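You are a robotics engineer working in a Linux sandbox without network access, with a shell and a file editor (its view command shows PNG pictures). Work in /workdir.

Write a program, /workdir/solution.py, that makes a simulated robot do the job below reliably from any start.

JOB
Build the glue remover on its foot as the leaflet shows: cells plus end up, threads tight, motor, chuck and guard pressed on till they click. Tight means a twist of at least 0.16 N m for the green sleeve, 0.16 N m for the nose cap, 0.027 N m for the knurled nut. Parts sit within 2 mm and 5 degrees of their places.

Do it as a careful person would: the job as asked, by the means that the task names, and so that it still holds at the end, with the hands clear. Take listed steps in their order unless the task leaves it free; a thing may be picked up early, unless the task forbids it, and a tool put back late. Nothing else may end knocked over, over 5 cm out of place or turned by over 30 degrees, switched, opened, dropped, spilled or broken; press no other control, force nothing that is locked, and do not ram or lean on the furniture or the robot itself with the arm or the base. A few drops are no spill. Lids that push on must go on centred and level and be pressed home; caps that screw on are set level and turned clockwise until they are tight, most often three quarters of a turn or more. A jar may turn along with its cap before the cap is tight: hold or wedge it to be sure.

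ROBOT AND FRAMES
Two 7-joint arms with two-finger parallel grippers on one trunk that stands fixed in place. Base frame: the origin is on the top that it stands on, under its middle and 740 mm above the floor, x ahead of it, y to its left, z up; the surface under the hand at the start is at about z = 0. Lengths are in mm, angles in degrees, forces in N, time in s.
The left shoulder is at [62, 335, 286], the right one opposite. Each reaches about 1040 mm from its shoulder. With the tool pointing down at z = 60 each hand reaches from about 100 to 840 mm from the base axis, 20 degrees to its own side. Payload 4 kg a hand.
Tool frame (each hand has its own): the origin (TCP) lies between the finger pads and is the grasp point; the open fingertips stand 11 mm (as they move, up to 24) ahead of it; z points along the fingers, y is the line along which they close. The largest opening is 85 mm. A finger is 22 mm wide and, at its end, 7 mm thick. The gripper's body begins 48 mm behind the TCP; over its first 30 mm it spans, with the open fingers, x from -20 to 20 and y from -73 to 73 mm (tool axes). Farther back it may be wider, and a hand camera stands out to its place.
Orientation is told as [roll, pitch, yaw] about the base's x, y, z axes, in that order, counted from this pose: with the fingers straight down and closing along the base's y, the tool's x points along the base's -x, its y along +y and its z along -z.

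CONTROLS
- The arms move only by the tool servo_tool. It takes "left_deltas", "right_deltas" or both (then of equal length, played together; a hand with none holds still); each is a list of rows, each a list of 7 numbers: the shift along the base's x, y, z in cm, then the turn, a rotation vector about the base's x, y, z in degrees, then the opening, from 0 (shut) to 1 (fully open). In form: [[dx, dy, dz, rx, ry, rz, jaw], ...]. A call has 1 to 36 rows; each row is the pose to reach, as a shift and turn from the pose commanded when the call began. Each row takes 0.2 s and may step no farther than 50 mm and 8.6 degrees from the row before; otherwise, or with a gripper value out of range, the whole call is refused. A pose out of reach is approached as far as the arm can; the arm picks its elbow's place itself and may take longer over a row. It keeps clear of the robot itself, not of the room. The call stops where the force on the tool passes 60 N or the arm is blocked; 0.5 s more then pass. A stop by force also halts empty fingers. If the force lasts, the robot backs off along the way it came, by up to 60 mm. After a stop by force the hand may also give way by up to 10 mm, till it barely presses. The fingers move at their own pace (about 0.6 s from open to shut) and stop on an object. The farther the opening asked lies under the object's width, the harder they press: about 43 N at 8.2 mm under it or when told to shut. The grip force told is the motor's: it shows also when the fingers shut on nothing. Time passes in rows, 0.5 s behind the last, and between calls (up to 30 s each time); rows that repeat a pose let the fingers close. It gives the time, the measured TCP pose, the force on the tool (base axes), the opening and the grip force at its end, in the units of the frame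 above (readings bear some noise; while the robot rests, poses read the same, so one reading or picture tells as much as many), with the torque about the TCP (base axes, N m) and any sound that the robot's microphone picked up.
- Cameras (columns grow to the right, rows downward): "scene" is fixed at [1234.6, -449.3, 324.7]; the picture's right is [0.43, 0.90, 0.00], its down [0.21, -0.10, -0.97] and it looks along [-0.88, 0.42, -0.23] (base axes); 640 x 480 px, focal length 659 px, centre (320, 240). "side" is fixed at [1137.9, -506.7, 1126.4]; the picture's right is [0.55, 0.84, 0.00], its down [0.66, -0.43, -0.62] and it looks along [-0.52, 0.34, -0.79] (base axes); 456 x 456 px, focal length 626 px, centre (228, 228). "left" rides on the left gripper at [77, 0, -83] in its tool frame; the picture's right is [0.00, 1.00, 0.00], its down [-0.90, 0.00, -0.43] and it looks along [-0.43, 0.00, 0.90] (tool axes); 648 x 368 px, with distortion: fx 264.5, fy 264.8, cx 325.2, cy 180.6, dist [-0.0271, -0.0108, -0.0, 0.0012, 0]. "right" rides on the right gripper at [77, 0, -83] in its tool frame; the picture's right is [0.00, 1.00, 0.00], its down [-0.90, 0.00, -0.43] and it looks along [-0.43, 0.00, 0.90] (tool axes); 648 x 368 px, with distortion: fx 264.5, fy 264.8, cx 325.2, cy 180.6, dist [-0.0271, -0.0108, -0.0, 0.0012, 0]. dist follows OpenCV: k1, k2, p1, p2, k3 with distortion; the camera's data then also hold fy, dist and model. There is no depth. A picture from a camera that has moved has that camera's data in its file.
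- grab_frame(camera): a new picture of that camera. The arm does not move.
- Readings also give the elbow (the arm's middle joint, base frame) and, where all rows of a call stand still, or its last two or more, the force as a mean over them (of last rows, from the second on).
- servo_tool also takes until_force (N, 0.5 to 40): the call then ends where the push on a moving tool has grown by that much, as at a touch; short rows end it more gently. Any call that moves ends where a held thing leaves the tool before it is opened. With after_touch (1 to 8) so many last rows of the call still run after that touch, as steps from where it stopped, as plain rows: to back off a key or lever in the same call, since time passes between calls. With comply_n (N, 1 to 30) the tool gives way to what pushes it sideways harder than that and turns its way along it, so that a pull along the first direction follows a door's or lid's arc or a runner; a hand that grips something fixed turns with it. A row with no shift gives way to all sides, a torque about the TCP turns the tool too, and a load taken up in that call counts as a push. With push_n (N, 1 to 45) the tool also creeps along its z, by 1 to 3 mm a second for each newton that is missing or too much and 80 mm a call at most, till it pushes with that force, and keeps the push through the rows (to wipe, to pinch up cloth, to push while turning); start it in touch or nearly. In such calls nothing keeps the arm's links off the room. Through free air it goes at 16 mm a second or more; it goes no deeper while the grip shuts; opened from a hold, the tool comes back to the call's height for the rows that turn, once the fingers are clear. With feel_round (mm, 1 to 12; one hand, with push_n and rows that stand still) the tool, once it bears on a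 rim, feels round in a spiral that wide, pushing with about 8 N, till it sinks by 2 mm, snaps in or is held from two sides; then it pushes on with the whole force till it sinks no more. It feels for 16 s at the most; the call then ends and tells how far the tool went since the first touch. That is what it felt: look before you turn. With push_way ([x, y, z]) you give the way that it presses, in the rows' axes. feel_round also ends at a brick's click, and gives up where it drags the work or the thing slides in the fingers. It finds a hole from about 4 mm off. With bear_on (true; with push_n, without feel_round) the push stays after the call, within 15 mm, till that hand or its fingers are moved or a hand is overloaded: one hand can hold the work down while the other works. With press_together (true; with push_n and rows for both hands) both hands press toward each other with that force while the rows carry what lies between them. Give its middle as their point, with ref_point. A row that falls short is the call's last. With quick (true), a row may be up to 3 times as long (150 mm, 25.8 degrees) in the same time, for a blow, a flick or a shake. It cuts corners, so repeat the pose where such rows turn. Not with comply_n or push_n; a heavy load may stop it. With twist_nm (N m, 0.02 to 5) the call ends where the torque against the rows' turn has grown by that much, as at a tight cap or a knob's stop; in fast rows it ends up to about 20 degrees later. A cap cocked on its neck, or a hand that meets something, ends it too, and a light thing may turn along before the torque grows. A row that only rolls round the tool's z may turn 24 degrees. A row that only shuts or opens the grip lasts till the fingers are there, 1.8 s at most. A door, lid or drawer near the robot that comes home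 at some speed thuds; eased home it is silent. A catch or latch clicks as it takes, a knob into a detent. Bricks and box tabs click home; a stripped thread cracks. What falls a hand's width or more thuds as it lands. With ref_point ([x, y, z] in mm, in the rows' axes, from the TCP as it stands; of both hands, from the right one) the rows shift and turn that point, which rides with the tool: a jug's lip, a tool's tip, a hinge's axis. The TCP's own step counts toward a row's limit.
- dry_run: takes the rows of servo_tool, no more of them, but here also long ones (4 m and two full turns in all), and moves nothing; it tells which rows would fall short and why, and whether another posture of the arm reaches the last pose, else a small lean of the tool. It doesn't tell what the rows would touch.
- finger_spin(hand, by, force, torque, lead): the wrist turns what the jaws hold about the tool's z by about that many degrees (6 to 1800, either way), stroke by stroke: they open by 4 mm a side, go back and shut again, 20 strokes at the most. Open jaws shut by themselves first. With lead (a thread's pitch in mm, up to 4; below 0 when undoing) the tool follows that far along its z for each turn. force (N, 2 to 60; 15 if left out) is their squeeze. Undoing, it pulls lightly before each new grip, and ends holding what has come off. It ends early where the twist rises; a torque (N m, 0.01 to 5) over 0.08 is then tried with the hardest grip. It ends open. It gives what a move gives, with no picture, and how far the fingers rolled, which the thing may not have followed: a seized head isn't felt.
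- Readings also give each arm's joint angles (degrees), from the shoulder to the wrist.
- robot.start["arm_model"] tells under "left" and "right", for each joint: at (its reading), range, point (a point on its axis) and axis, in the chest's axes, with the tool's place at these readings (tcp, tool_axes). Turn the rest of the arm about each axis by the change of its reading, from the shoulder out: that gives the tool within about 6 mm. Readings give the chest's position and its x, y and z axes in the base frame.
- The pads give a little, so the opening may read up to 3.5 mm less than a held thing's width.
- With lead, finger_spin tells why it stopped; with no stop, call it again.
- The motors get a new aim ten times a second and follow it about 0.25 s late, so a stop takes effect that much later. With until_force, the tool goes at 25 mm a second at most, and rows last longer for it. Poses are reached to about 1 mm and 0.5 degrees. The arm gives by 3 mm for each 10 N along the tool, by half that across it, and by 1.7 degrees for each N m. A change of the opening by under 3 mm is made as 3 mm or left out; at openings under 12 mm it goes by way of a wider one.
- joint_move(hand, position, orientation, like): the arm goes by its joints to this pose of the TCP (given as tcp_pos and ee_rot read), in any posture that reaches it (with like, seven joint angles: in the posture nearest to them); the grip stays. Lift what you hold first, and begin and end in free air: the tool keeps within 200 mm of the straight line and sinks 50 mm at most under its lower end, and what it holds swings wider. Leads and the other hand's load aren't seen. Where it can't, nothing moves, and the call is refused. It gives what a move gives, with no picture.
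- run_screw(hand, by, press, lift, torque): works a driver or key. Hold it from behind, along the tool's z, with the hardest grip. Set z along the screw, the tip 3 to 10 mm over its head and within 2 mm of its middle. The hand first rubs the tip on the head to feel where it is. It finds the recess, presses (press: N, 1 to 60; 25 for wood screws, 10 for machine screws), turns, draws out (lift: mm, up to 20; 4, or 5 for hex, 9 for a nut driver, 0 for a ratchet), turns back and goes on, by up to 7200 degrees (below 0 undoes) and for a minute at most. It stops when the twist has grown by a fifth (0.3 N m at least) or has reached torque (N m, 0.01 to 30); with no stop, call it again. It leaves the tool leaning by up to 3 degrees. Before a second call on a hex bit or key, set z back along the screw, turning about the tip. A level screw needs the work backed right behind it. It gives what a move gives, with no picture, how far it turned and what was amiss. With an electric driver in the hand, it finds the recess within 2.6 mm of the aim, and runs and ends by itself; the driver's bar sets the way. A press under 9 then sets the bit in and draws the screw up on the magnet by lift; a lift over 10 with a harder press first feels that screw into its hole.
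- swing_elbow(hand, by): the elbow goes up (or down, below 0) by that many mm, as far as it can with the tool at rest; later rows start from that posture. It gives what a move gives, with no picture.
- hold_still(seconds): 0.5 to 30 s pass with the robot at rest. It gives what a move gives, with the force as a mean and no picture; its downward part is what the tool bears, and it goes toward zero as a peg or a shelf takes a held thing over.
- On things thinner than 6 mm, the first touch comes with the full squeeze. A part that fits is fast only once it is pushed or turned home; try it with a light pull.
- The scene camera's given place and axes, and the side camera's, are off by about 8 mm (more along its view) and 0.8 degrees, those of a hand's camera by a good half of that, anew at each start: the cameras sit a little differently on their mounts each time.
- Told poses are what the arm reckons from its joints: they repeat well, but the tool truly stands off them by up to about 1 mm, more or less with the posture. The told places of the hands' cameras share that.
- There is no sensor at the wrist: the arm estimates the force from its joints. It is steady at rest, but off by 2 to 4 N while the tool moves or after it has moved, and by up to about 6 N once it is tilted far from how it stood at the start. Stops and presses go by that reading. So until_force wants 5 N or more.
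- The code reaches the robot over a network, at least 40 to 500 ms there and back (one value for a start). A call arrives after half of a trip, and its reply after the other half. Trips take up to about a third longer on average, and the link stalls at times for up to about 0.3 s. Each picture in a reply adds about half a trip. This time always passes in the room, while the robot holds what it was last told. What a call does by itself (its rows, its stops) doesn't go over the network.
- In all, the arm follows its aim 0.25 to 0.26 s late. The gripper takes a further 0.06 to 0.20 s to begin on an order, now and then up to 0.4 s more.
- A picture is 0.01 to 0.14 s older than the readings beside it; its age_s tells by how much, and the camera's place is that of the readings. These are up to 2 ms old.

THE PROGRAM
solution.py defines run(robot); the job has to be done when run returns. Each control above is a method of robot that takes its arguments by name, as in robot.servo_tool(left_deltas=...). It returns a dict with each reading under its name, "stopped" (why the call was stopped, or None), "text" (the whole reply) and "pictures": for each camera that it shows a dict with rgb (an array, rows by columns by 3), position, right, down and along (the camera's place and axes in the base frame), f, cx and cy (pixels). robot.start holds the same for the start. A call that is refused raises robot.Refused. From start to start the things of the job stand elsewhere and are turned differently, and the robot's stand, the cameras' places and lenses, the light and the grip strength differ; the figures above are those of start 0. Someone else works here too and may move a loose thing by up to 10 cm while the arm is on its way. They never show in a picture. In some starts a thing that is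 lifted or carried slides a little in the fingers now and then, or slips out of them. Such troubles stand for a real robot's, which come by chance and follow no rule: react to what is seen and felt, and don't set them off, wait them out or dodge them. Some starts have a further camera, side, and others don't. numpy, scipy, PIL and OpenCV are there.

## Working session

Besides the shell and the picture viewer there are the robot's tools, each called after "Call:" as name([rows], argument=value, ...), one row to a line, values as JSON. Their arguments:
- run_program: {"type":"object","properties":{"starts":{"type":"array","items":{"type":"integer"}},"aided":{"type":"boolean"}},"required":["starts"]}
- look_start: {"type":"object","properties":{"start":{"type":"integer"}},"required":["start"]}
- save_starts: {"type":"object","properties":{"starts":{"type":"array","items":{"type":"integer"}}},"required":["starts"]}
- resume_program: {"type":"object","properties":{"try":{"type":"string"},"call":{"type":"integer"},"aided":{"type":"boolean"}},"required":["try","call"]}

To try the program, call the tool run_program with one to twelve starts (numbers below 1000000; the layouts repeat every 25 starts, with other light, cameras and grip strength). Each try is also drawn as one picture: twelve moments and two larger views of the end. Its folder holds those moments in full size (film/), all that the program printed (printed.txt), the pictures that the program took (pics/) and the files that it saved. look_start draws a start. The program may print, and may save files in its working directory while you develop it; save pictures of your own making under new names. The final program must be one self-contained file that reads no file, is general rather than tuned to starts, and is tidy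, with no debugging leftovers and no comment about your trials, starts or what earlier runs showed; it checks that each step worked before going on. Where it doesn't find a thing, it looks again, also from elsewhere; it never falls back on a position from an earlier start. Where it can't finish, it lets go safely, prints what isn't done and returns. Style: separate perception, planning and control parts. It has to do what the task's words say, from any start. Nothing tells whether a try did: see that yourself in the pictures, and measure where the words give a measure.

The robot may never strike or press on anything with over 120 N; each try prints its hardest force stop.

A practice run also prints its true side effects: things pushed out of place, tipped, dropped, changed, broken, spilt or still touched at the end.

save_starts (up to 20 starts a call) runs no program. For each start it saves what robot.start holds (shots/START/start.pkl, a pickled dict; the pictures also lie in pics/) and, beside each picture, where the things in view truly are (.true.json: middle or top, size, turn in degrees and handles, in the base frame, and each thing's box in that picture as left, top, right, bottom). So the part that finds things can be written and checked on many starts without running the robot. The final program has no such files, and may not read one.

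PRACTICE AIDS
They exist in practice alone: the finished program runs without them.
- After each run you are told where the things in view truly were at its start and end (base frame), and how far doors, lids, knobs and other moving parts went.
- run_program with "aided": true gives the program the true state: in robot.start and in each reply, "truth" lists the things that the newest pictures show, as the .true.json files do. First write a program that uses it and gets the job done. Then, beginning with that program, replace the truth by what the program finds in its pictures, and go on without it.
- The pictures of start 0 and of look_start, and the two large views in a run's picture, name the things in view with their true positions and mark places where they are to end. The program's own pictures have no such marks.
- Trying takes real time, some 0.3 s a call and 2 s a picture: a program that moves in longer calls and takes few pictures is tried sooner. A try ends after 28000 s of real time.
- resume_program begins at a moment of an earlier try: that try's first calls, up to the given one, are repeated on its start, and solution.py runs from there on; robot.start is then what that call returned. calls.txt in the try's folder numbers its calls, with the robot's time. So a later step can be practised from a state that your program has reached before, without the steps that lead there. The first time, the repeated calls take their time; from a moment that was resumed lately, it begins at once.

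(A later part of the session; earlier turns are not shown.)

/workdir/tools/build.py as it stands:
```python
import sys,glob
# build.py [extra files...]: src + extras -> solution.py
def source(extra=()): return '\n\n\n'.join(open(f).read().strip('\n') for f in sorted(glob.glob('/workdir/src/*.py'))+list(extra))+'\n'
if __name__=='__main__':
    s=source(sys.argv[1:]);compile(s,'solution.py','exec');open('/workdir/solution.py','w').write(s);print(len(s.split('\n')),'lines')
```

```bash
cd /workdir; cat src/62_grasps.py
```

```text
# ======================================================================================
# Planning: how to hold a part and where to take it
# ======================================================================================

# The tool's pose in the part's frame, the part's width between the pads, and a cost. by_touch tells
# that the fingertips have to rest on something before they shut, and rolls, if given, the only turns
# about the part's axis at which the hold works. A skewed hold needs the fingers farther open by slack.
Hold = namedtuple("Hold", "pose width cost by_touch rolls slack", defaults=(False, None, 0.0))
# One carry. above and over are the postures from which the hand goes straight down, at either end,
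# and opening gives the fingers' opening at either end.
Carry = namedtuple("Carry", "cost side grasp width by_touch opening above goal over")
# An arm that could do a move: what it has to avoid, its present posture and what choosing it costs.
Worker = namedtuple("Worker", "side obstacles posture extra")

TILTS = (0, 18, 35, 45, 56, 66, 78, 90, 105, 114, 124, 135, 145, 162, 180)
STEEPEST_LEAN = 56
SEAT = None
PAD_BOXES, FINGER_BOXES = [0, 4], [0, 1, 4, 5]


def holds_at(part, tilt, flip, slopes, underfoot, by_neck=False):
    """The best holds from the part's +x side, at one tilt to its axis, that keep the hand off the top
    that it rests on at these slopes. underfoot is the free height under the part at either end."""
    low, high, radius = part.neck if by_neck else (max(part.band[0], 0) if SEAT in slopes else 0.5, part.band[1], part.radius)
    R, width, spared = turn(Y * tilt) @ TOOL_DOWN @ turn(Z * flip), 2 * radius, (0, low) if by_neck else part.spared
    boxes, tip = hand_boxes(width, width + 12), fingertip(width)
    by_touch = underfoot[0] + part.lift(slopes[0]) + part.lift(180 - slopes[0]) < 5
    ends = np.outer([min(low, part.band[0]), high], R[2])
    across, along = (a.ravel() for a in np.meshgrid(np.arange(round(ends[:, 0].min()) - 11, ends[:, 0].max() + 11),
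                                                    np.arange(ends[:, 2].min(), ends[:, 2].max() + 20, 0.4) - tip))
    places = across[:, None] * R[:, 0] + along[:, None] * R[:, 2]
    room = np.full(len(places), 6.0)
    for slope, free in zip(slopes, (underfoot[0] + by_touch, underfoot[1])):
        normal, level, used = (Z, part.band[0], boxes[PAD_BOXES]) if slope is SEAT \
            else (turn(Y * slope)[:, 2], 1.0 - part.lift(slope) - free, boxes)
        room = np.minimum(room, places @ normal + (box_corners(used) @ R.T @ normal).min() - level)
    across, along, places, room = (a[room >= 0] for a in (across, along, places, room))

    def inside_pad(start, end, length):
        z = np.arange(start + 0.25, end, 0.5)
        sideways, depth = z * R[2, 0] - across[:, None], tip - (z * R[2, 2] - along[:, None])
        return np.minimum(11 - np.abs(sideways), np.minimum(depth, length - depth)), sideways, depth

    margin, sideways, depth = inside_pad(low, high, 26)
    firm = (margin / min(2.5, 0.7 * part.radius)).clip(0, 1)
    length = firm.sum(1) * 0.5
    share = firm / (2 * length[:, None] + 1e-6)
    costs = 2.5 * (1 - np.minimum(length / min(high - low, 14), 1)) + 0.03 * np.abs((share * sideways).sum(1)) \
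        + 0.02 * np.abs((share * depth).sum(1) - 8) + 0.03 * (6 - room)
    usable = length > (0.6 if by_touch else 0.33) * min(high - low, 12)
    if spared:
        usable &= inside_pad(*spared, 90)[0].max(1) < -0.5
    if not usable.any():
        return []
    first, last = across[usable].min(), across[usable].max()
    holds, bins = [], np.digitize(across, np.linspace(first + 0.5, last - 0.5, 6) if last > first + 1 else [last])
    for k in set(bins[usable]):
        best = np.argmin(costs + 100 * ~(usable & (bins == k)))
        pose = Pose(places[best], R)
        if box_gap(np.delete(boxes, FINGER_BOXES, 0), pose.local(part.shape.points)) > 0:
            holds.append(Hold(pose, width, costs[best] + 0.8 * by_neck, by_touch))
    return holds


def end_holds(part):
    """Holds by both ends, for a lying part that has no room beside it or lies crosswise far away."""
    length, holds = part.shape.high[2], []
    for lean, flip, offset in itertools.product((0, -20, 20, -40, 40), (0, 180), (0, -4, 4, -7, 7)):
        R = turn(Z * lean) @ np.array([-Y, Z, -X]).T @ turn(Z * flip)
        lowest = (offset * R[0, 0] - 11 * abs(R[0, 0]) + part.radius - 1.0) / -R[0, 2]
        if lowest > 2.5 and length < 72:
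            pose = Pose(Z * length / 2 + R @ [offset, 0, min(lowest, 9.0) - fingertip(length)], R)
            holds.append(Hold(pose, length, 2.0 + abs(offset) / 8 + abs(lean) / 45 + max(0, 5 - lowest) / 3))
    return holds


def corner_holds(part):
    """Holds for a slender part that lies on a top. The fingertips would ride over it, but the pads'
    corners reach lower when the hand leans along it."""
    holds, width = [], 2 * part.radius
    for (lean, cost), way, flip in itertools.product(((28, 1.0), (40, 1.3), (52, 1.8), (17, 2.4)), (-1, 1), (0, 180)):
        R = turn(Y * (SIDE + way * lean)) @ TOOL_DOWN @ turn(Z * flip)
        corner = R @ [-11 * np.sign(R[0, 0]), 0, fingertip(width)]
        holds.append(Hold(Pose([-part.radius, 0, part.centre] - corner, R), width, cost, True))
    return holds


def skewed(part, hold, angle):
    """A hold of a lying part, turned about the vertical. The fingers turn the part into line as they shut."""
    return hold._replace(pose=hold.pose.turned(turn(X * angle), Z * part.centre), cost=hold.cost + 2.0,
                         slack=part.height * abs(np.sin(np.radians(angle))))


def holds_for(part, slopes, underfoot):
    """Holds that take a part from resting at one slope to resting at another, or to its seat; best first."""
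    start, goal = slopes
    if part.knobs and start < 40 and underfoot[0] < 3:
        pose = Pose(Z * (part.height + fingertip(part.knobs)), TOOL_DOWN)
        return [Hold(pose, part.knobs, 1.0, True, (90, 270))] * (not goal)
    if part.slender and start == SIDE and underfoot[0] < 3:
        return corner_holds(part) * (goal == SIDE)
    lying = abs(start - SIDE) < 10 and goal == SIDE
    holds = end_holds(part) if lying and not part.flat else []
    for tilt, flip in itertools.product(TILTS, (0, 180)):
        leans = [abs(tilt - start), tilt / 2 if goal is SEAT else abs(tilt - goal)]
        if max(leans) <= STEEPEST_LEAN and not (flip and tilt % 180 == 0):
            extra = tilt / 70 + 1.2 * (flip > 0) if goal is SEAT else sum(leans) / 90
            for by_neck in (False, True)[:1 + (part.neck is not None and lying)]:
                holds += [hold._replace(cost=hold.cost + extra)
                          for hold in holds_at(part, tilt, flip, slopes, underfoot, by_neck)]
    if lying and not part.flat and part.height < 25:
        holds += [skewed(part, hold, angle) for hold in holds if hold.pose.axis[0] < -0.999 for angle in (-15, 15)]
    return sorted(holds, key=lambda hold: hold.cost)


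def approaches(obstacles, poses, least_lift, load=None, elbow_room=40.0):
    """Ways to come straight down to these tool poses, as (index of the pose, raised posture, cost)."""
    chain, (p, R) = obstacles.chain, stacked(poses)
    index, q = chain.postures(poses)
    found = [(index[:0], q[:0], np.zeros(0))]
    costs = chain.awkwardness(q) if len(q) else None
    for lift in (0, least_lift / 2, least_lift, least_lift + 50, least_lift + 110):
        if not len(q):
            break
        q, reached = chain.solve(p[index] + Z * lift, R[index], q, 4)
        gap = obstacles.arm_gap(q, with_hand=False)
        costs = costs + np.maximum(0, elbow_room - gap) / 70
        alive = reached & (chain.slack(q) > 3) & (gap > 8)
        clear = alive & (obstacles.arm_gap(q, load=load) > 12) if lift >= least_lift else alive & False
        found.append((index[clear], q[clear], costs[clear]))
        index, q, costs = (a[alive & ~clear] for a in (index, q, costs))
    return [np.concatenate([f[k] for f in found]) for k in range(3)]


def room_to_open(obstacles, tool, hold, leeway=0.6):
    """A cost for how tight a hold is at this tool pose, and the opening at which the hand fits; None if it doesn't."""
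    options, width, lifts = [], hold.width, (2.5 * hold.by_touch, 8, 20, 45)
    for side_gap, cost in ((7.0, 0.0), (4.0, 0.3), (2.0, 1.0)):
        opening = min(width + hold.slack + 2 * side_gap, 85.0)
        gap = obstacles.hand_gap([tool.shifted(Z * lift) for lift in lifts], hand_boxes(width, opening))
        if gap > leeway:
            options.append((cost + max(0, 4 - gap) / 2.5, opening))
        if gap > 4:
            break
    return min(options, default=None)


def upper_side(pose):
    """The turn about a part's axis that brings its x to its upper side."""
    return heading(pose.R[2]) if abs(pose.axis[2]) < 0.99 else 0.0


def plan_carry(scene, part, start, goal, slope, workers, leeway):
    """The best carry of a part to a goal pose at this slope, or to its SEAT, where it may be turned
    about the vertical. The hand takes it with some leeway to other things. None if there is no carry."""
    things, best = workers[0].obstacles, None
    slopes = (slope_of(start) if part.leans(start) else part.rest_of(start), slope)
    underfoot = [scene.underfoot(part, pose) for pose in (start, goal)]
    yaws = np.arange(0, 360, 15 if part.keyed else 180 if part.slender and slope == SIDE else 30)
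    drop = scene.tower_top(part) + 25 - part.heights.lodged if slope is SEAT else 60
    for hold in holds_for(part, slopes, underfoot):
        if best is not None and best.cost < hold.cost + 1.6:
            break
        rolls = np.array(hold.rolls or upper_side(start) + (yaws if abs(start.axis[2]) > 0.85 else yaws[:1]))
        grasps = [upright((0, 0, 0), roll) @ hold.pose for roll in rolls]
        picks = [(k, room) for k, grasp in enumerate(grasps) if (room := room_to_open(things, start @ grasp, hold, leeway))]
        if not picks:
            continue
        rest = goal @ upright((0, 0, 0), upper_side(goal))
        goals = [rest.turned(turn(Z * yaw), rest(Z * part.height / 2)) for yaw in yaws]
        places = [(k, room) for k, pose in enumerate(goals) if (room := room_to_open(things, pose @ hold.pose, hold))]
        load = np.r_[hold.pose.local(part.shape.middle), part.shape.reach]
        for side, obstacles, q_now, extra in workers if places else ():
            if best is not None and best.cost < hold.cost + extra + 1.0:
                continue
            i, above, pick_costs = approaches(obstacles, [start @ grasps[k] for k, _ in picks], 60, load)
            if not len(i):
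                continue
            j, over, place_costs = approaches(obstacles, [goals[k] @ hold.pose for k, _ in places], drop, load)
            if not len(j):
                continue
            (pick, pick_room), (place, place_room) = (map(np.array, zip(*found)) for found in (picks, places))
            costs = (pick_costs + pick_room[i, 0] + travel(above, q_now) / 2)[:, None] + place_costs \
                + place_room[j, 0] + travel(above[:, None], over) + hold.cost + extra
            if part.keyed and slope is SEAT:
                costs[(rolls[pick[i], None] - yaws[place[j]]) % 180 != 0] = np.inf
            a, b = np.unravel_index(costs.argmin(), costs.shape)
            if costs[a, b] < (best.cost if best else 50):
                roll = upright((0, 0, 0), -rolls[pick[i[a]]])
                best = Carry(costs[a, b], side, grasps[pick[i[a]]], hold.width, hold.by_touch,
                             (pick_room[i[a], 1], place_room[j[b], 1]), above[a], goals[place[j[b]]] @ roll, over[b])
    return best


def plan_stand(poses, lift, workers, elbow_room):
    """The best way down to one of these tool poses, as (side, index of the pose, raised posture), or None."""
    options = []
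    for side, obstacles, q_now, extra in workers:
        index, raised, costs = approaches(obstacles, poses, lift, elbow_room=elbow_room)
        costs = costs + travel(raised, q_now) / 2 + np.abs(raised[:, 6]) / 250 + extra
        options += [(costs[k], side, index[k], raised[k]) for k in np.argsort(costs)[:1]]
    return min(options, key=lambda option: option[0])[1:] if options else None


def free_spots(scene, obstacles, count=2):
    """Roomy places on the table that an arm reaches easily, best first."""
    spots = plan_grid(scene.foot, (-450, -250), (450, 170))[::10, ::10].reshape(-1, 3) * [1, 1, 0] + Z * MAT_TOP
    fixed = np.vstack([obstacles.points, Obstacles.MAST[:2, :3], [pose.p for _, pose in scene.posts]])
    room = cKDTree(fixed[:, :2]).query(spots[:, :2])[0]
    costs = np.maximum(0, 130 - room) / 40 + np.abs(norm((spots - obstacles.chain.shoulder)[:, :2]) - 470) / 150 \
        + norm(spots - scene.foot.p) / 500 + np.maximum(0, -100 - scene.foot.local(spots)[:, 1]) / 200 \
        + 100 * (room < 60) + 100 * (spots[:, 0] < 180)
    chosen = []
    for _ in range(count):
        if costs.min() < 50:
            chosen.append(spots[costs.argmin()])
            costs += 100 * (norm(spots - chosen[-1]) < 130)
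    return chosen


def plan_to_seat(scene, part, start, workers, leeway):
    return plan_carry(scene, part, start, scene.seat(part, part.heights.lodged), SEAT, workers, leeway)


def plan_to_ledge(scene, part, workers, leeway):
    """The best carry that lays a slender part on the parts block, with one end sticking out where the
    fingers can get round it; or None."""
    options = []
    for x, side in itertools.product((-45, 10, 60), (-1, 1)):
        ledge = scene.block @ part.resting(SIDE, (x, side * (BLOCK.high[1] - 6.5), BLOCK_TOP), side * 90)
        if workers[0].obstacles.tree.query(ledge(Z * (part.height - 4)))[0] > 13 \
                and (onward := plan_to_seat(scene, part, ledge, workers, 3.0)) \
                and (carry := plan_carry(scene, part, scene.loose[part], ledge, SIDE, workers, leeway)):
            options.append((carry.cost + onward.cost, carry))
    return min(options, key=lambda option: option[0])[1] if options else None


def plan_set_down(scene, part, workers, leeway, on_end=False):
    """The best carry of a part to a free spot, if asked on either end; or None. A flat part is turned
    as far upright as one carry can, and then stays on its rim or tips over the right way."""
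    start = scene.loose[part]
    if part.slender and scene.block is not None and (carry := plan_to_ledge(scene, part, workers, leeway)):
        return carry
    if on_end:
        slopes = [UP, DOWN, SIDE]
    elif part.flat:
        slopes = [UP, 68, 80] + [SIDE] * (SIDE in part.rests) + [part.rest_of(start)]
    else:
        slopes = [SIDE] if part.slender else [UP, SIDE] if slope_of(start) < 45 else [SIDE, UP]
    for slope, fall in itertools.product(slopes, (0, 4)):
        carries = [plan_carry(scene, part, start, part.resting(slope, spot + Z * fall), slope, [worker], leeway)
                   for worker in workers for spot in free_spots(scene, worker.obstacles)]
        if any(carries):
            return min(filter(None, carries), key=lambda carry: carry.cost)
    return None


def plan_toward_seat(scene, part, workers, leeway, patient):
    """The next carry of a part: to its seat, or first to a handier spot if that is needed or, when
    patient, clearly easier. Gives the carry and whether it ends at the seat."""
    start, direct = scene.loose[part], None
    if (part.slender or not part.leans(start)) and not scene.on_tower(part, start) and (slope_of(start) < 45 or not part.flat):
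        direct = plan_to_seat(scene, part, start, workers, leeway)
    if direct and (direct.cost < 5.5 or not patient):
        return direct, True
    detour = plan_set_down(scene, part, workers, leeway)
    if direct and (detour is None or direct.cost < detour.cost + 1.5):
        return direct, True
    return detour, False


def plan_block_slide(scene, part, workers, slid):
    """A short slide of the parts block, away from a part at its side, which together with earlier slides
    leaves it near its place. Gives the slide, and the ways to grip it with their openings; or None."""
    block, things = scene.block, workers[0].obstacles

    def gaps(points, slide):
        return norm(np.maximum(np.abs(block.shifted(slide).local(points)[:, :2]) - BLOCK.high[:2], 0))

    own, others = scene.loose[part](part.shape.points), things.points[things.points[:, 2] < BLOCK_TOP]
    own, others = own[own[:, 2] < own[:, 2].min() + 8], others[gaps(others, 0 * Z) > 0.5]
    slides = [slide for slide in 20 * turns_about(Z, np.arange(0, 360, 15))[:, :, 0] if norm(slid + slide) < 41]
    slide = max(slides, key=lambda slide: gaps(own, slide).min() + 4 * min(gaps(others, slide).min(), 4))
    if gaps(own, 0 * Z).min() > 18 or gaps(own, slide).min() < gaps(own, 0 * Z).min() + 6 or own[:, 2].min() > 8:
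        return None
    hold = Hold(Pose(Z * (5 + fingertip(2 * BLOCK.high[1])), TOOL_DOWN), 2 * BLOCK.high[1] + 6, 0.0)
    tools = [block @ upright(X * x, yaw) @ hold.pose for x in range(-96, 97, 24) for yaw in (0, 180)]
    grips = [(tool, room[1]) for tool in tools if (room := room_to_open(things, tool, hold))
             and cKDTree(own).query(tool(Z * 20))[0] > 45]
    return (slide, grips) if grips else None
```

```bash
cd /workdir; cat tools/rods.py; ls /tmp/*.py /tmp/*.pkl | head -50; cat tools/dev.py; cat /tmp/a.py
```

```text
# test set: pictures that show a lying rod, with its true middle
exec(open('/workdir/tools/dev.py').read())
import pickle
def rod_cases():
    for n,T in pickle.load(open('/tmp/rods.pkl','rb')):
        V=run_views(n);S=states(n)
        ks=[k for k in T if k in V and V[k].width>60 and V[k].sees(np.array([T[k]['centre']],float),15)[0]]
        for k in ks[::max(1,len(ks)//10)]:
            job=_restore(None,([s for s in S if s[0]<=k] or S[:1])[-1][2]);sc=job.scene;rod=NAMED['steel rod']
            sc.loose.pop(rod,None);sc.built.pop(rod,None);sc.ruled_out=[]
            c=np.array(T[k]['centre'],float)
            if unhidden(V[k],c[None],sc.tower())[0]: yield n,k,sc,V[k],c
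/tmp/a.py
/tmp/b.py
/tmp/b1.py
/tmp/ba.py
/tmp/c1.py
/tmp/c2.py
/tmp/c3.py
/tmp/col.pkl
/tmp/devsrc.py
/tmp/e.py
/tmp/f1.py
/tmp/i1.py
/tmp/i2.py
/tmp/m.py
/tmp/p1.py
/tmp/p2.py
/tmp/p3.py
/tmp/r0.pkl
/tmp/r1.pkl
/tmp/r1.py
/tmp/resume.py
/tmp/rods.pkl
/tmp/rows.pkl
/tmp/s1.py
/tmp/s2.py
/tmp/t.py
/tmp/t1.py
/tmp/t10.py
/tmp/t10b.py
/tmp/t11.py
/tmp/t12.py
/tmp/t2.py
/tmp/t3.py
/tmp/t4.py
/tmp/t5.py
/tmp/t6.py
/tmp/t7.py
/tmp/t8.py
/tmp/t9.py
import sys,time;sys.path.insert(0,'/workdir/tools')
from rl import *
import build
open('/tmp/devsrc.py','w').write(build.source())
exec(compile(build.source(),'/tmp/devsrc.py','exec'))
M0=Pose([0.52,5.79,4.9],turn([-0.21,0.13,-0.13]))
def tool_of(o,h): return Pose(o[h+'_tcp_pos'],Rotation.from_euler('xyz',o[h+'_ee_rot'],degrees=True).as_matrix()@TOOL_DOWN)
def views_of(n,h='right',mount=M0):
    V=[];last=None
    for k,name,kw,o,dt in load(n):
        if h+'_tcp_pos' in o: last=o
        if k and h in o['pictures']:
            v=View(o['pictures'][h],mount,tool_of(last,h),last[h+'_grip_width']);v.call=k;v.truth=o.get('truth');V.append(v)
    return V
def draw(v,items,centre=None,half=None,px=380,gam=.75,label='',others=()):
    if centre is None: centre=items[0][1](items[0][0].middle)
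    half=half or items[0][0].reach*1.25
    c=v.project(np.array(centre,float));s=px/2/(half*v.scale(centre))
    A=np.array([[s,0,px/2-s*c[0]],[0,s,px/2-s*c[1]]])
    im=cv2.warpAffine(v.rgb,A,(px,px),flags=cv2.INTER_CUBIC);im=(255*(im.clip(0,255)/255)**gam).astype(np.uint8)[...,::-1].copy()
    for sh,po in items:
        _,u,n,w=outline_in(v,sh,po,others)
        for a in u@A[:,:2].T+A[:,2]: cv2.circle(im,(int(a[0]*16),int(a[1]*16)),14,(0,0,255),-1,cv2.LINE_AA,4)
    cv2.putText(im,label,(3,14),0,.45,(0,255,255),1);return im
def save(ims,cols,f='/workdir/v/a.png'):
    ims=list(ims)
    while len(ims)%cols: ims.append(ims[0]*0)
    cv2.imwrite(f,np.vstack([np.hstack(ims[i:i+cols]) for i in range(0,len(ims),cols)]))
def lie(shape,c,yaw):
    R=turn(Z*yaw)@turn(Y*90);return Pose(np.array(c,float)-R@shape.middle,R)
SH={'purple cell':'CELL','contact bridge':'BRIDGE','round board':'BOARD','motor cup':'CUP','steel rod':'ROD','silver motor':'MOTOR','green sleeve':'SLEEVE','nose cap':'CAP','brass chuck':'CHUCK','knurled nut':'NUT','rod guard':'GUARD','parts block':'BLOCK'}
def true_pose(t):
    s=globals()[SH[t['name']]]
    if t['tilt']>45: return s,lie(s,t['centre'],t['yaw']-(90 if t['name']=='rod guard' else 0))
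    return s,upright([*t['centre'][:2],t['foot_top_z'][0]],t['yaw'])
def start_of(i):
    import pickle;return pickle.load(open(f'/workdir/shots/{i}/start.pkl','rb'))
def start_views(s):
    return {c:View(p,None,*((tool_of(s,c),85.) if c in('left','right') else ())) for c,p in s['pictures'].items()}
def all_views(n,mounts={}):
    """hand views of a run, with .call .truth .side"""
    L=load(n);s=L[0][3];V=[];last={h:s for h in('left','right')}
    mat={h:mat_tint(s['pictures'][h]['rgb']) for h in last};cam={h:tool_of(s,h).inv()@View(s['pictures'][h]).told for h in last}
    for k,name,kw,o,dt in L[1:]:
        for h in last:
            if h+'_tcp_pos' in o: last[h]=o
            if h in o['pictures']:
                v=View(o['pictures'][h],mounts.get(h),None,last[h][h+'_grip_width'],mat[h]);v.tool=v.told@cam[h].inv();v.call=k;v.truth=o.get('truth');v.side=h;V.append(v)
    return V
def data(n):
    import pickle
    tags,m,leaf=pickle.load(open(rundir(n)+'/meta.pkl','rb'));tags=dict(tags);V=all_views(n,{h:Pose(*m[h][:2]) for h in m})
    for v in V: v.tag=tags.get(v.call,'cal')
    return V,Pose(*next(m[h][2] for h in m if m[h][2])),Pose(*leaf)
DATA=['29_3','29_17']+['30_%d'%i for i in(0,2,5,6,7,9,12,13,15,18,20)]
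NM=dict(zip(['purple cell','purple cell','contact bridge','round board','motor cup','silver motor','green sleeve','nose cap','brass chuck','steel rod','knurled nut','rod guard'],PARTS))
def tpose(t):
    if t['name']=='parts block': return BLOCK,upright([*t['centre'][:2],0],t['yaw'])
    p=NM[t['name']];side=45<t['tilt']<135;z=t['centre'][2]-p.radius if side else t['foot_top_z'][0]
    z=0 if z<2 else PLATE_TOP if 12<z<15 else z
    return p.shape,p.resting(SIDE if side else UP if t['tilt']<90 else DOWN,[*t['centre'][:2],z],t['yaw']-90*(t['name']=='rod guard' and side))
def remount(n):
    import pickle,json,os
    f=rundir(n)+'/meta.pkl';tags,m,leaf=pickle.load(open(f,'rb'));V=[v for v in all_views(n) if v.call not in dict(tags)]
    for h in m:
        if not m[h][2]: continue
        F=Pose(*m[h][2]);S=[]
        for v in V:
            if v.side==h: v.camera=v.told@Pose(*m[h][:2]);r,q=settle([v],FOOT,F,[4,4,4,1,1,1]);S+=[(v,*e) for e in screw_pixels(v,q)]
        a,b,e=solve_mount(S,F);print(n,h,len(S),a,rotvec(a.R),b,round(e,2));m[h]=(a.p,a.R,(b.p,b.R))
    pickle.dump((tags,m,leaf),open(f,'wb'))
def scene_of(F,Lf):
    S=Scene.__new__(Scene);S.foot,S.leaflet,S.block,S.loose,S.built,S.ruled_out,S.last_seen=F,Lf,None,{},{},[],{};S.posts=[(POST,Pose(p)) for p in([0,0,0],[60,330,0],[60,-330,0])];return S
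exec(open('/workdir/exp/trace.py').read().split('def _pack')[1].join(['def _pack','']).split('_build_next =')[0])
def states(n):
    import pickle
    f=open(rundir(n)+'/states.pkl','rb');S=[]
    while True:
        try:S.append(pickle.load(f))
        except EOFError:return S
def job_at(n,call=1e9):
    """the saved job state at the last part start before this call"""
    return _restore(None,[s for s in states(n) if s[0]<=call][-1][2])
def run_views(n):
    A=job_at(n).crew.arms;V={}
    for k,name,kw,o,dt in load(n):
        for h,a in A.items():
            if h+'_grip_width' in o: a.width=o[h+'_grip_width']
            if name=='grab_frame' and h in o['pictures']: v=V[k]=a.view_of(o['pictures'][h]);v.call,v.truth,v.side=k,o.get('truth'),h
    return V
def truth(v,name): return [t for t in v.truth or [] if name in t['name']]
exec(open('/workdir/tools/dev.py').read())
import re
from collections import defaultdict
out=defaultdict(list)
for d in sorted(glob.glob('runs/05[0345]_*')):
    n=d[5:8]+'_'+d.split('start')[-1];L={e[0]:e[3] for e in load(n,False)};lines=open(d+'/trace.txt').read().split('\n')
    for i,l in enumerate(lines):
        if m:=re.search(r'fit_held\(([a-z ]+),.*-> \(([^)]*)\)',l): part,held=m[1],np.array(eval(m[2]))
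        if m:=re.search(r'> take\(.*?,Carry\(\S+ (\w+)',l): side=m[1]
        if m:=re.search(r'> _feel_in\(\(([^)]*)\)',l): seat=np.array(eval(m[1]));k0=int(l.split()[0]);cocked=any('cocked' in x for x in lines[i-2:i+2])
        if '< _feel_in' in l:
            k=int(l.split()[0]);p=tool_of(L[k],side)(held)-seat
            nxt=next((x for x in lines[i:] if '< sits' in x or 'Setback' in x),'')
            out[part].append((n,k-k0,'True' in l,'sits -> True' in nxt,cocked,norm(p[:2]),p[2]+NAMED[part].heights.lodged))
for part,R in out.items():
    G=np.array([r[5:] for r in R if r[2] and r[3] and not r[4]]);print(part,len(G),'lat',np.percentile(G[:,0],[50,90,100]),'h',np.percentile(G[:,1],[0,50,90,100]),NAMED[part].heights.caught)
    for r in R:
        if r[2] and not r[3]: print('    false in',r[0],r[1],'cocked'*r[4],np.round(r[5:],1))
print([(round(r[5],1),round(r[6])) for r in out['steel rod'] if r[3]])
```

```bash
cd /workdir; cp /tmp/rods.pkl tools/rods.pkl; cat /tmp/b.py; echo ------; cat /tmp/e.py; echo -----; grep -m3 '> take' runs/055_start124/trace.txt; grep -m3 'fit_held' runs/055_start124/trace.txt; grep -m3 '_feel_in' runs/055_start124/trace.txt; cat exp/trace.py; cat exp/chaos.py; cat exp/cock.py
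```

```text
import pickle,numpy as np
np.set_printoptions(precision=2,suppress=True,linewidth=170)
R=pickle.load(open('/tmp/rows.pkl','rb'));A=np.array([r[2:] for r in R],float);key=[r[:2] for r in R]
rank,err,dist,s,edge,col,sur,mid,seen,e1,e2,gerr=A.T[:12]
T=err<10;F=err>30
print('cases with true cand',len({k for k,t in zip(key,T) if t}),'of',len(set(key)),'ranks',np.bincount(rank[T].astype(int)))
for nm,x in dict(s=s,edge=edge,col=col,sur=sur,mid=mid,seen=seen,ends=np.maximum(e1,e2)).items(): print(nm,np.percentile(x[T],[1,5,25,50,95]),np.percentile(x[F],[5,50,75,95,99]))
for nm,x in dict(old=s,a=(mid-np.maximum(e1,e2))*seen,b=(mid-.7*np.maximum(e1,e2))*seen*sur,c=(mid-.7*np.maximum(e1,e2))*seen*sur*col**.3,d=(mid-.7*np.maximum(e1,e2))*seen*sur*np.maximum(edge,0)**.5*col**.3).items():
    ok=0
    for k in set(key):
        i=[j for j in range(len(key)) if key[j]==k];ok+=T[i[np.argmax(x[i])]]
    print(nm,ok,np.percentile(x[T],[1,5,25,50,95]),np.percentile(x[F],[50,75,95,99,100]))
print([k for k in sorted(set(key)) if not any(t for kk,t in zip(key,T) if kk==k)])
------
import sys;sys.path.insert(0,'/workdir/tools')
from ed import sub
sub('src/80_looking.py',
'''            if score < 0.3 or part.stand and not scene.on_stand(part, scene.loose[part], scene.block):
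''','''            if score < 0.3 or part not in scene.loose or part.stand and not scene.on_stand(part, scene.loose[part], scene.block):
''',
'''        scene, views = self.scene, []
        for _ in range(7):
            believed = scene.loose[part]
''','''        scene, views = self.scene, []
        if part not in scene.loose:
            return False
        for _ in range(7):
            believed = scene.loose[part]
''',
'''        if part in scene.loose and self.examine(part):
            return
        if self._spot(part, [last, last], 300, 0, 0.12):
''','''        if self.examine(part) or self._spot(part, [last, last], 300, 0, 0.12):
''')
sub('src/90_job.py','and sleeve in self.scene.loose and self.crew.examine(sleeve)','and self.crew.examine(sleeve)')
-----
  44    164     > take(knurled nut, Carry(2.27 right w14.1 open[28.1, 28.1] grasp(-2.0, 0.0, 25.7)/ax[0.0, 0.0, -1.0]/y-0.0 goal(405.6, -19.6, 0.3)/ax[0.0, 0.0, 1.0]/y-30.0 above[67, 42, 0, 89, 0, 49, -78] over[42, 36, 0, 101, 0, 43, -72]))
  66    222     > take(first cell, Carry(1.77 right w17.7 open[31.7, 31.7] grasp(-2.5, 4.3, 41.2)/ax[0.155, -0.268, -0.951]/y-60.0 goal(313.8, 159.2, 18.3)/ax[0.0, 0.0, 1.0]/y120.6 above[59, 69, 0, 28, 1, 65, -4] over[63, 36, 0, 104, 2, 23, -4]))
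 102    300     > take(second cell, Carry(1.16 right w17.7 open[31.7, 31.7] grasp(0.0, 0.0, 42.0)/ax[0.0, 0.0, -1.0]/y60.0 goal(314.0, 139.8, 18.3)/ax[0.0, 0.0, 1.0]/y-149.4 above[70, 51, 0, 65, 0, 64, -121] over[61, 41, 0, 83, 0, 56, -151]))
  55    196       = fit_held(knurled nut, (2.6, -0.1, 25.8)/ax[-0.002, -0.0, -1.0]/y-0.1) -> (2.6, -0.1, 25.8)/ax[-0.002, -0.0, -1.0]/y-0.1  
  79    252       = fit_held(first cell, (-6.9, -0.1, 41.1)/ax[0.31, -0.001, -0.951]/y-61.3) -> (-6.9, -0.1, 41.1)/ax[0.31, -0.001, -0.951]/y-61.3  
 115    323       = fit_held(second cell, (-0.0, -0.1, 42.0)/ax[0.002, 0.0, -1.0]/y60.0) -> (-0.0, -0.1, 42.0)/ax[0.002, 0.0, -1.0]/y60.0  
  80    255       > _feel_in((313.6, 159.4, 18.0)/ax[0.0, 0.0, 1.0]/y120.6)
  85    265       < _feel_in -> True  
 116    325       > _feel_in((313.6, 139.6, 18.2)/ax[0.0, 0.0, 1.0]/y-149.4)
import time as _time, pickle as _pickle, traceback as _tb, builtins as _b, base64 as _b64
RESUME = globals().get('RESUME')
_T = {'f': None, 'depth': 0, 'robot': None}
def _fmt(a):
    if isinstance(a, Part): return a.name
    if isinstance(a, Pose): return '%r/ax%s/y%.1f' % (a, np.round(a.axis, 3).tolist(), a.yaw)
    if isinstance(a, Carry): return 'Carry(%.2f %s w%.1f open%s grasp%s goal%s above%s over%s)' % (a.cost, a.side, a.width, np.round(a.opening,1).tolist(), _fmt(a.grasp), _fmt(a.goal), np.round(a.above).astype(int).tolist(), np.round(a.over).astype(int).tolist())
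    if isinstance(a, (float, np.floating)): return '%.2f' % a
    if isinstance(a, np.ndarray): return str(np.round(a, 2).tolist()) if a.size < 9 else 'arr%s' % (a.shape,)
    if isinstance(a, tuple) and len(a) < 5 and not isinstance(a, Worker): return '(' + ', '.join(map(_fmt, a)) + ')'
    if isinstance(a, (list, tuple)): return '[%d]' % len(a)
    if isinstance(a, (str, int, bool, np.bool_, np.integer)) or a is None: return str(a)
    if isinstance(a, Arm): return a.side
    return ''
def _note(*a):
    r = _T['robot']
    _T['f'].write('%4d %6.0f %s%s\n' % (r._n, r._clock, '  ' * _T['depth'], ' '.join(map(str, a)))); _T['f'].flush()
def print(*a):
    _note('PRINT', *a); _b.print('[%d]' % _T['robot']._n, *a)
def _trace(owner, name, enter=True, after=None):
    fn = owner[name] if isinstance(owner, dict) else getattr(owner, name)
    def w(*a, **k):
        head = '%s(%s)' % (name, ', '.join(filter(None, [_fmt(x) for x in a] + ['%s=%s' % (n, _fmt(x)) for n, x in k.items()])))
        if enter: _note('>', head)
        _T['depth'] += 1; t = _time.process_time()
        try: o = fn(*a, **k)
        finally: _T['depth'] -= 1
        t = _time.process_time() - t
        extra = after(a, o) if after else ''
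        if not enter or o is not None or extra: _note('<' if enter else '=', name if enter else head, '->', _fmt(o), extra, '[%.1fs]' % t if t > 1.5 else '')
        return o
    if isinstance(owner, dict): owner[name] = w
    else: setattr(owner, name, w)
def _arm(a, o):
    m = a[0]; return 'tcp%r F%s w%.1f %s' % (m.pose, np.round(m.force, 1).tolist(), m.width, m.reply.get('heard') or '')
def _loose(a, o):
    s = a[0].scene; return '\n' + '\n'.join('              %s %s' % (p.name, _fmt(q)) for p, q in s.loose.items()) + '\n              block %s leaflet %s' % (_fmt(s.block), _fmt(s.leaflet))
for n in ('build_next', 'clear_round_foot', 'move_aside', 'place', 'make_room', 'stand_clear', 'review', 'verify', 'take_off', 'sits'): _trace(Job, n)
for n in ('set_down', 'insert', '_feel_in', 'recover', '_stand_over', 'click', 'screw', 'unscrew', 'square_up', 'slide_block'): _trace(Fitter, n)
_trace(Fitter, 'take', after=lambda a, o: 'held ' + _fmt(a[0].held) + ' planned ' + _fmt(a[2].grasp.inv()))
_trace(Crew, 'calibrate', after=lambda a, o: 'mount %s %s foot %s' % (a[1].mount, _fmt(rotvec(a[1].mount.R)), _fmt(a[1].foot)))
_trace(Crew, 'survey', after=_loose)
_trace(Crew, 'examine', after=lambda a, o: _fmt(a[0].scene.loose.get(a[1])))
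_trace(Crew, 'inspect', after=lambda a, o: _fmt(a[0].scene.foot.inv() @ a[0].scene.built[a[1]]) if o else '')
_trace(Crew, 'find')
for n in ('identify', 'misplacement', 'measure', 'rule_out'): _trace(Scene, n, False)
_trace(Scene, 'search', False, lambda a, o: _fmt(a[0].loose.get(a[1])))
for n in ('play', 'spin', 'joint_move'): _trace(Arm, n, False, _arm)
_trace(Arm, 'look', False)
for n in ('plan_toward_seat', 'plan_stand', 'fit_gripped', 'fit_held', 'fit_foot_freely'): _trace(globals(), n, False)
def _pack(x):
    if isinstance(x, Pose): return ('#pose', x.p.tolist(), x.R.tolist())
    if isinstance(x, Part): return ('#part', x.name)
    if isinstance(x, Shape): return ('#shape', next(k for k, v in globals().items() if v is x))
    if isinstance(x, np.ndarray): return ('#arr', x.tolist(), str(x.dtype))
    if isinstance(x, dict): return ('#dict', [(_pack(k), _pack(v)) for k, v in x.items()])
    if isinstance(x, (list, tuple, set)): return ('#' + type(x).__name__, [_pack(v) for v in x])
    return x.item() if isinstance(x, np.generic) else x
def _unpack(x):
    if not isinstance(x, tuple): return x
    k = x[0]
    if k == '#pose': return Pose(x[1], x[2])
    if k == '#part': return NAMED[x[1]]
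    if k == '#shape': return globals()[x[1]]
    if k == '#arr': return np.array(x[1], x[2])
    if k == '#dict': return {_unpack(a): _unpack(b) for a, b in x[1]}
    return {'#list': list, '#tuple': tuple, '#set': set}[k](_unpack(v) for v in x[1])
def _state(job):
    c = job.crew
    return _pack({'scene': vars(job.scene), 'done': job.done, 'more': (job.in_doubt, job.fitter.clicked, job.fitter.turned), 'main': c.main.side, 'arm': c.arm.side,
                  'arms': {s: {k: v for k, v in vars(a).items() if k not in ('robot', 'chain', 'reply')} for s, a in c.arms.items()},
                  'parking': {a.side: q for a, q in c.parking.items()},
                  'start': {k: _T['robot'].start[k] for k in ('arm_model', 'chest position', 'chest axes')}})
def _restore(robot, state):
    s = _unpack(state); job = Job.__new__(Job); c = Crew.__new__(Crew); c.scene = Scene.__new__(Scene); vars(c.scene).update(s['scene'])
    if robot is not None and hasattr(robot, '_r'): robot.start = {**robot.start, **s['start']}
    c.arms = {}
    for side, v in s['arms'].items():
        a = c.arms[side] = Arm.__new__(Arm); vars(a).update({'failed_checks': 0, **v}); a.robot = robot; a.chain = Chain(s['start'], side)
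    c.parking = {c.arms[k]: q for k, q in s['parking'].items()}; c.main, c.arm = c.arms[s['main']], c.arms[s['arm']]
    job.robot, job.done, job.crew, job.scene, job.fitter = robot, s['done'], c, c.scene, Fitter(c)
    job.setbacks = 0; job.in_doubt, job.fitter.clicked, job.fitter.turned = s.get('more', (False, set(), job.fitter.turned))
    return job
_build_next = Job.build_next
def _saving(job):
    with open('states.pkl', 'ab') as f: _pickle.dump((_T['robot']._n, len(job.done), _state(job)), f)
    _note('=====', PARTS[len(job.done)].name)
    return _build_next(job)
Job.build_next = _saving
_run = run
def run(robot):
    global Job, RESUME
    if 'RESUMES' in globals():
        RESUME = min(RESUMES, key=lambda r: sum(norm(a['pose'].p - robot.start[h + '_tcp_pos']) for h, a in _unpack(r[1])['arms'].items()))
    robot = _T['robot'] = Logged(robot); _T['f'] = open('trace.txt', 'w')
    if RESUME:
        robot._n = RESUME[0]; job = _restore(robot, RESUME[1]); cls = Job
        with open('states.pkl', 'ab') as f: _pickle.dump((robot._n, len(job.done), RESUME[1]), f)
        def work():
            while len(job.done) < RESUME[2]: job.attempt(job.build_next)
        job.work = (lambda: experiment(job)) if 'experiment' in globals() else work; Job = lambda robot: job
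    try: _run(robot)
    except Exception:
        _note(_tb.format_exc()); _b.print(_tb.format_exc()[-900:])
    _b.print('clock %.0f calls %d cpu %.0f' % (robot._clock, robot._n, _time.process_time()))
# practice only: lets parts fall, to exercise the recovery
_C = {'rng': None, 'count': {}}
_take = Fitter.take
def _chaos_take(f, part, carry):
    _take(f, part, carry)
    if 'truth' not in f.arm.robot.start: return
    if _C['rng'] is None: _C['rng'] = np.random.default_rng(int(abs(f.scene.foot.p[0]) * 10) + 7 * int(abs(f.scene.foot.p[1])) + globals().get('SEED', 0))
    rng, n = _C['rng'], _C['count'].get(part, 0)
    if rng.random() > (0.42, 0.12, 0.0)[min(n, 2)]: return
    _C['count'][part] = n + 1
    a, u = f.arm, rng.random()
    mode = 'lift' if u < .35 else 'route' if u < .82 else 'over'
    if mode == 'route':
        route = f.crew.obstacles(a, parked=False).route(a.q, carry.over, f.load)
        if route is not None:
            way = [a.q, *route]; s = rng.uniform(.1, .95) * len(route); k = int(s)
            a.follow(way[1:k + 1] + [way[k] + (way[k + 1] - way[k]) * (s - k)])
    elif mode == 'over':
        f.crew.go([carry.over], f.load)
    _note('CHAOS', part.name, mode, _fmt(f.scene.foot.inv() @ a.pose @ f.held))
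    d = np.r_[rng.normal(size=2), 0] * 6
    a.play([a.aim.shifted(d * k) for k in (1, 2, 3, 3)], min(carry.width + 7, 85)); a.grip(0)
    f._check_hold()
Fitter.take = _chaos_take
# practice only: falsifies the hold just before feeling in, as an unseen slide would
_K = {'rng': None, 'seen': set()}
_feel = Fitter._feel_in
def _cocked_feel(f, seat):
    if 'truth' in f.arm.robot.start and f.part not in _K['seen']:
        _K['seen'].add(f.part)
        if _K['rng'] is None: _K['rng'] = np.random.default_rng(int(abs(f.scene.foot.p[0]) * 10) + 7 * int(abs(f.scene.foot.p[1])))
        rng = _K['rng']
        if PARTS.index(f.part) >= 4 and rng.random() < 0.75:
            a = rng.uniform(0, 6.28); d = np.array([np.cos(a), np.sin(a), 0])
            f.held = f.held @ Pose(d * rng.uniform(1.5, 3) - Z * rng.uniform(1.5, 3.5))
            _note('CHAOS', f.part.name, 'cocked')
    return _feel(f, seat)
Fitter._feel_in = _cocked_feel
```

```bash
cd /workdir; grep -l "def ridge" /tmp/*.py tools/*.py; sed -i 's/> take\\(.\*?,Carry/> take\\(.*?, Carry/' /tmp/a.py; export OMP_NUM_THREADS=1; time python3 /tmp/a.py
```

```text
first cell 42 lat [0.55 1.05 2.61] h [17.7  18.2  18.57 19.99] 22
second cell 41 lat [0.73 1.27 1.74] h [17.61 18.19 18.56 19.58] 22
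contact bridge 41 lat [0.58 1.32 2.69] h [48.3  49.   49.57 49.7 ] 50.5
round board 41 lat [0.68 1.16 3.24] h [55.3  57.39 58.2  59.2 ] 61.5
motor cup 35 lat [0.54 1.11 3.25] h [58.   58.7  59.19 59.5 ] 59.8
    false in 053_119 7  [ 4.4 59.5]
    false in 053_119 2  [ 0.8 58.5]
    false in 054_34 5 cocked [ 3.  60.5]
    false in 054_40 5 cocked [ 2.2 61.4]
motor 35 lat [0.73 1.13 2.38] h [65.41 66.72 68.34 70.  ] 70
    false in 050_108 5  [ 0.8 66.8]
green sleeve 37 lat [0.82 1.93 2.68] h [25.64 27.06 28.85 29.9 ] 30
nose cap 37 lat [0.59 1.21 1.58] h [98.34 99.2  99.57 99.8 ] 99.8
    false in 053_122 3  [ 0.2 99.1]
    false in 054_36 5 cocked [  2.4 100.4]
brass chuck 37 lat [0.72 1.91 2.9 ] h [113.85 114.95 116.02 117.48] 119
    false in 054_40 6 cocked [  8.1 120. ]
    false in 054_41 6 cocked [  8.4 113.7]
    false in 055_133 3  [  3.4 116.2]
steel rod 37 lat [0.88 1.39 2.09] h [120.49 124.1  124.61 126.96] 133
    false in 054_34 6  [  5.1 125.2]
    false in 054_36 3  [  1.1 125.5]
    false in 054_40 6 cocked [  7.4 129.1]
    false in 055_135 16  [ 28.8 126.6]
knurled nut 36 lat [0.87 2.75 5.  ] h [131.79 132.5  132.99 134.48] 134.5
rod guard 33 lat [0.79 1.8  2.65] h [109.1  111.65 112.04 112.13] 112.2
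[(np.float64(0.7), 124), (np.float64(0.3), 127), (np.float64(0.8), 124), (np.float64(0.8), 124), (np.float64(0.8), 124), (np.float64(1.0), 124), (np.float64(1.4), 125), (np.float64(0.5), 124), (np.float64(0.8), 124), (np.float64(0.7), 124), (np.float64(1.1), 124), (np.float64(1.1), 124), (np.float64(1.4), 124), (np.float64(0.4), 124), (np.float64(0.6), 124), (np.float64(1.0), 124), (np.float64(0.5), 124), (np.float64(0.7), 124), (np.float64(0.8), 124), (np.float64(1.1), 124), (np.float64(0.8), 124), (np.float64(3.0), 140), (np.float64(1.0), 123), (np.float64(2.1), 123), (np.float64(3.2), 125), (np.float64(0.6), 123), (np.float64(1.1), 125), (np.float64(1.6), 124), (np.float64(1.5), 143), (np.float64(1.7), 140), (np.float64(1.0), 120), (np.float64(1.0), 125), (np.float64(1.5), 125), (np.float64(0.4), 124), (np.float64(1.0), 123), (np.float64(0.5), 124), (np.float64(0.9), 124), (np.float64(1.0), 124), (np.float64(0.9), 125), (np.float64(1.1), 124), (np.float64(0.8), 125)]
real	0m5.619s
user	0m3.154s
sys	0m1.953s
```

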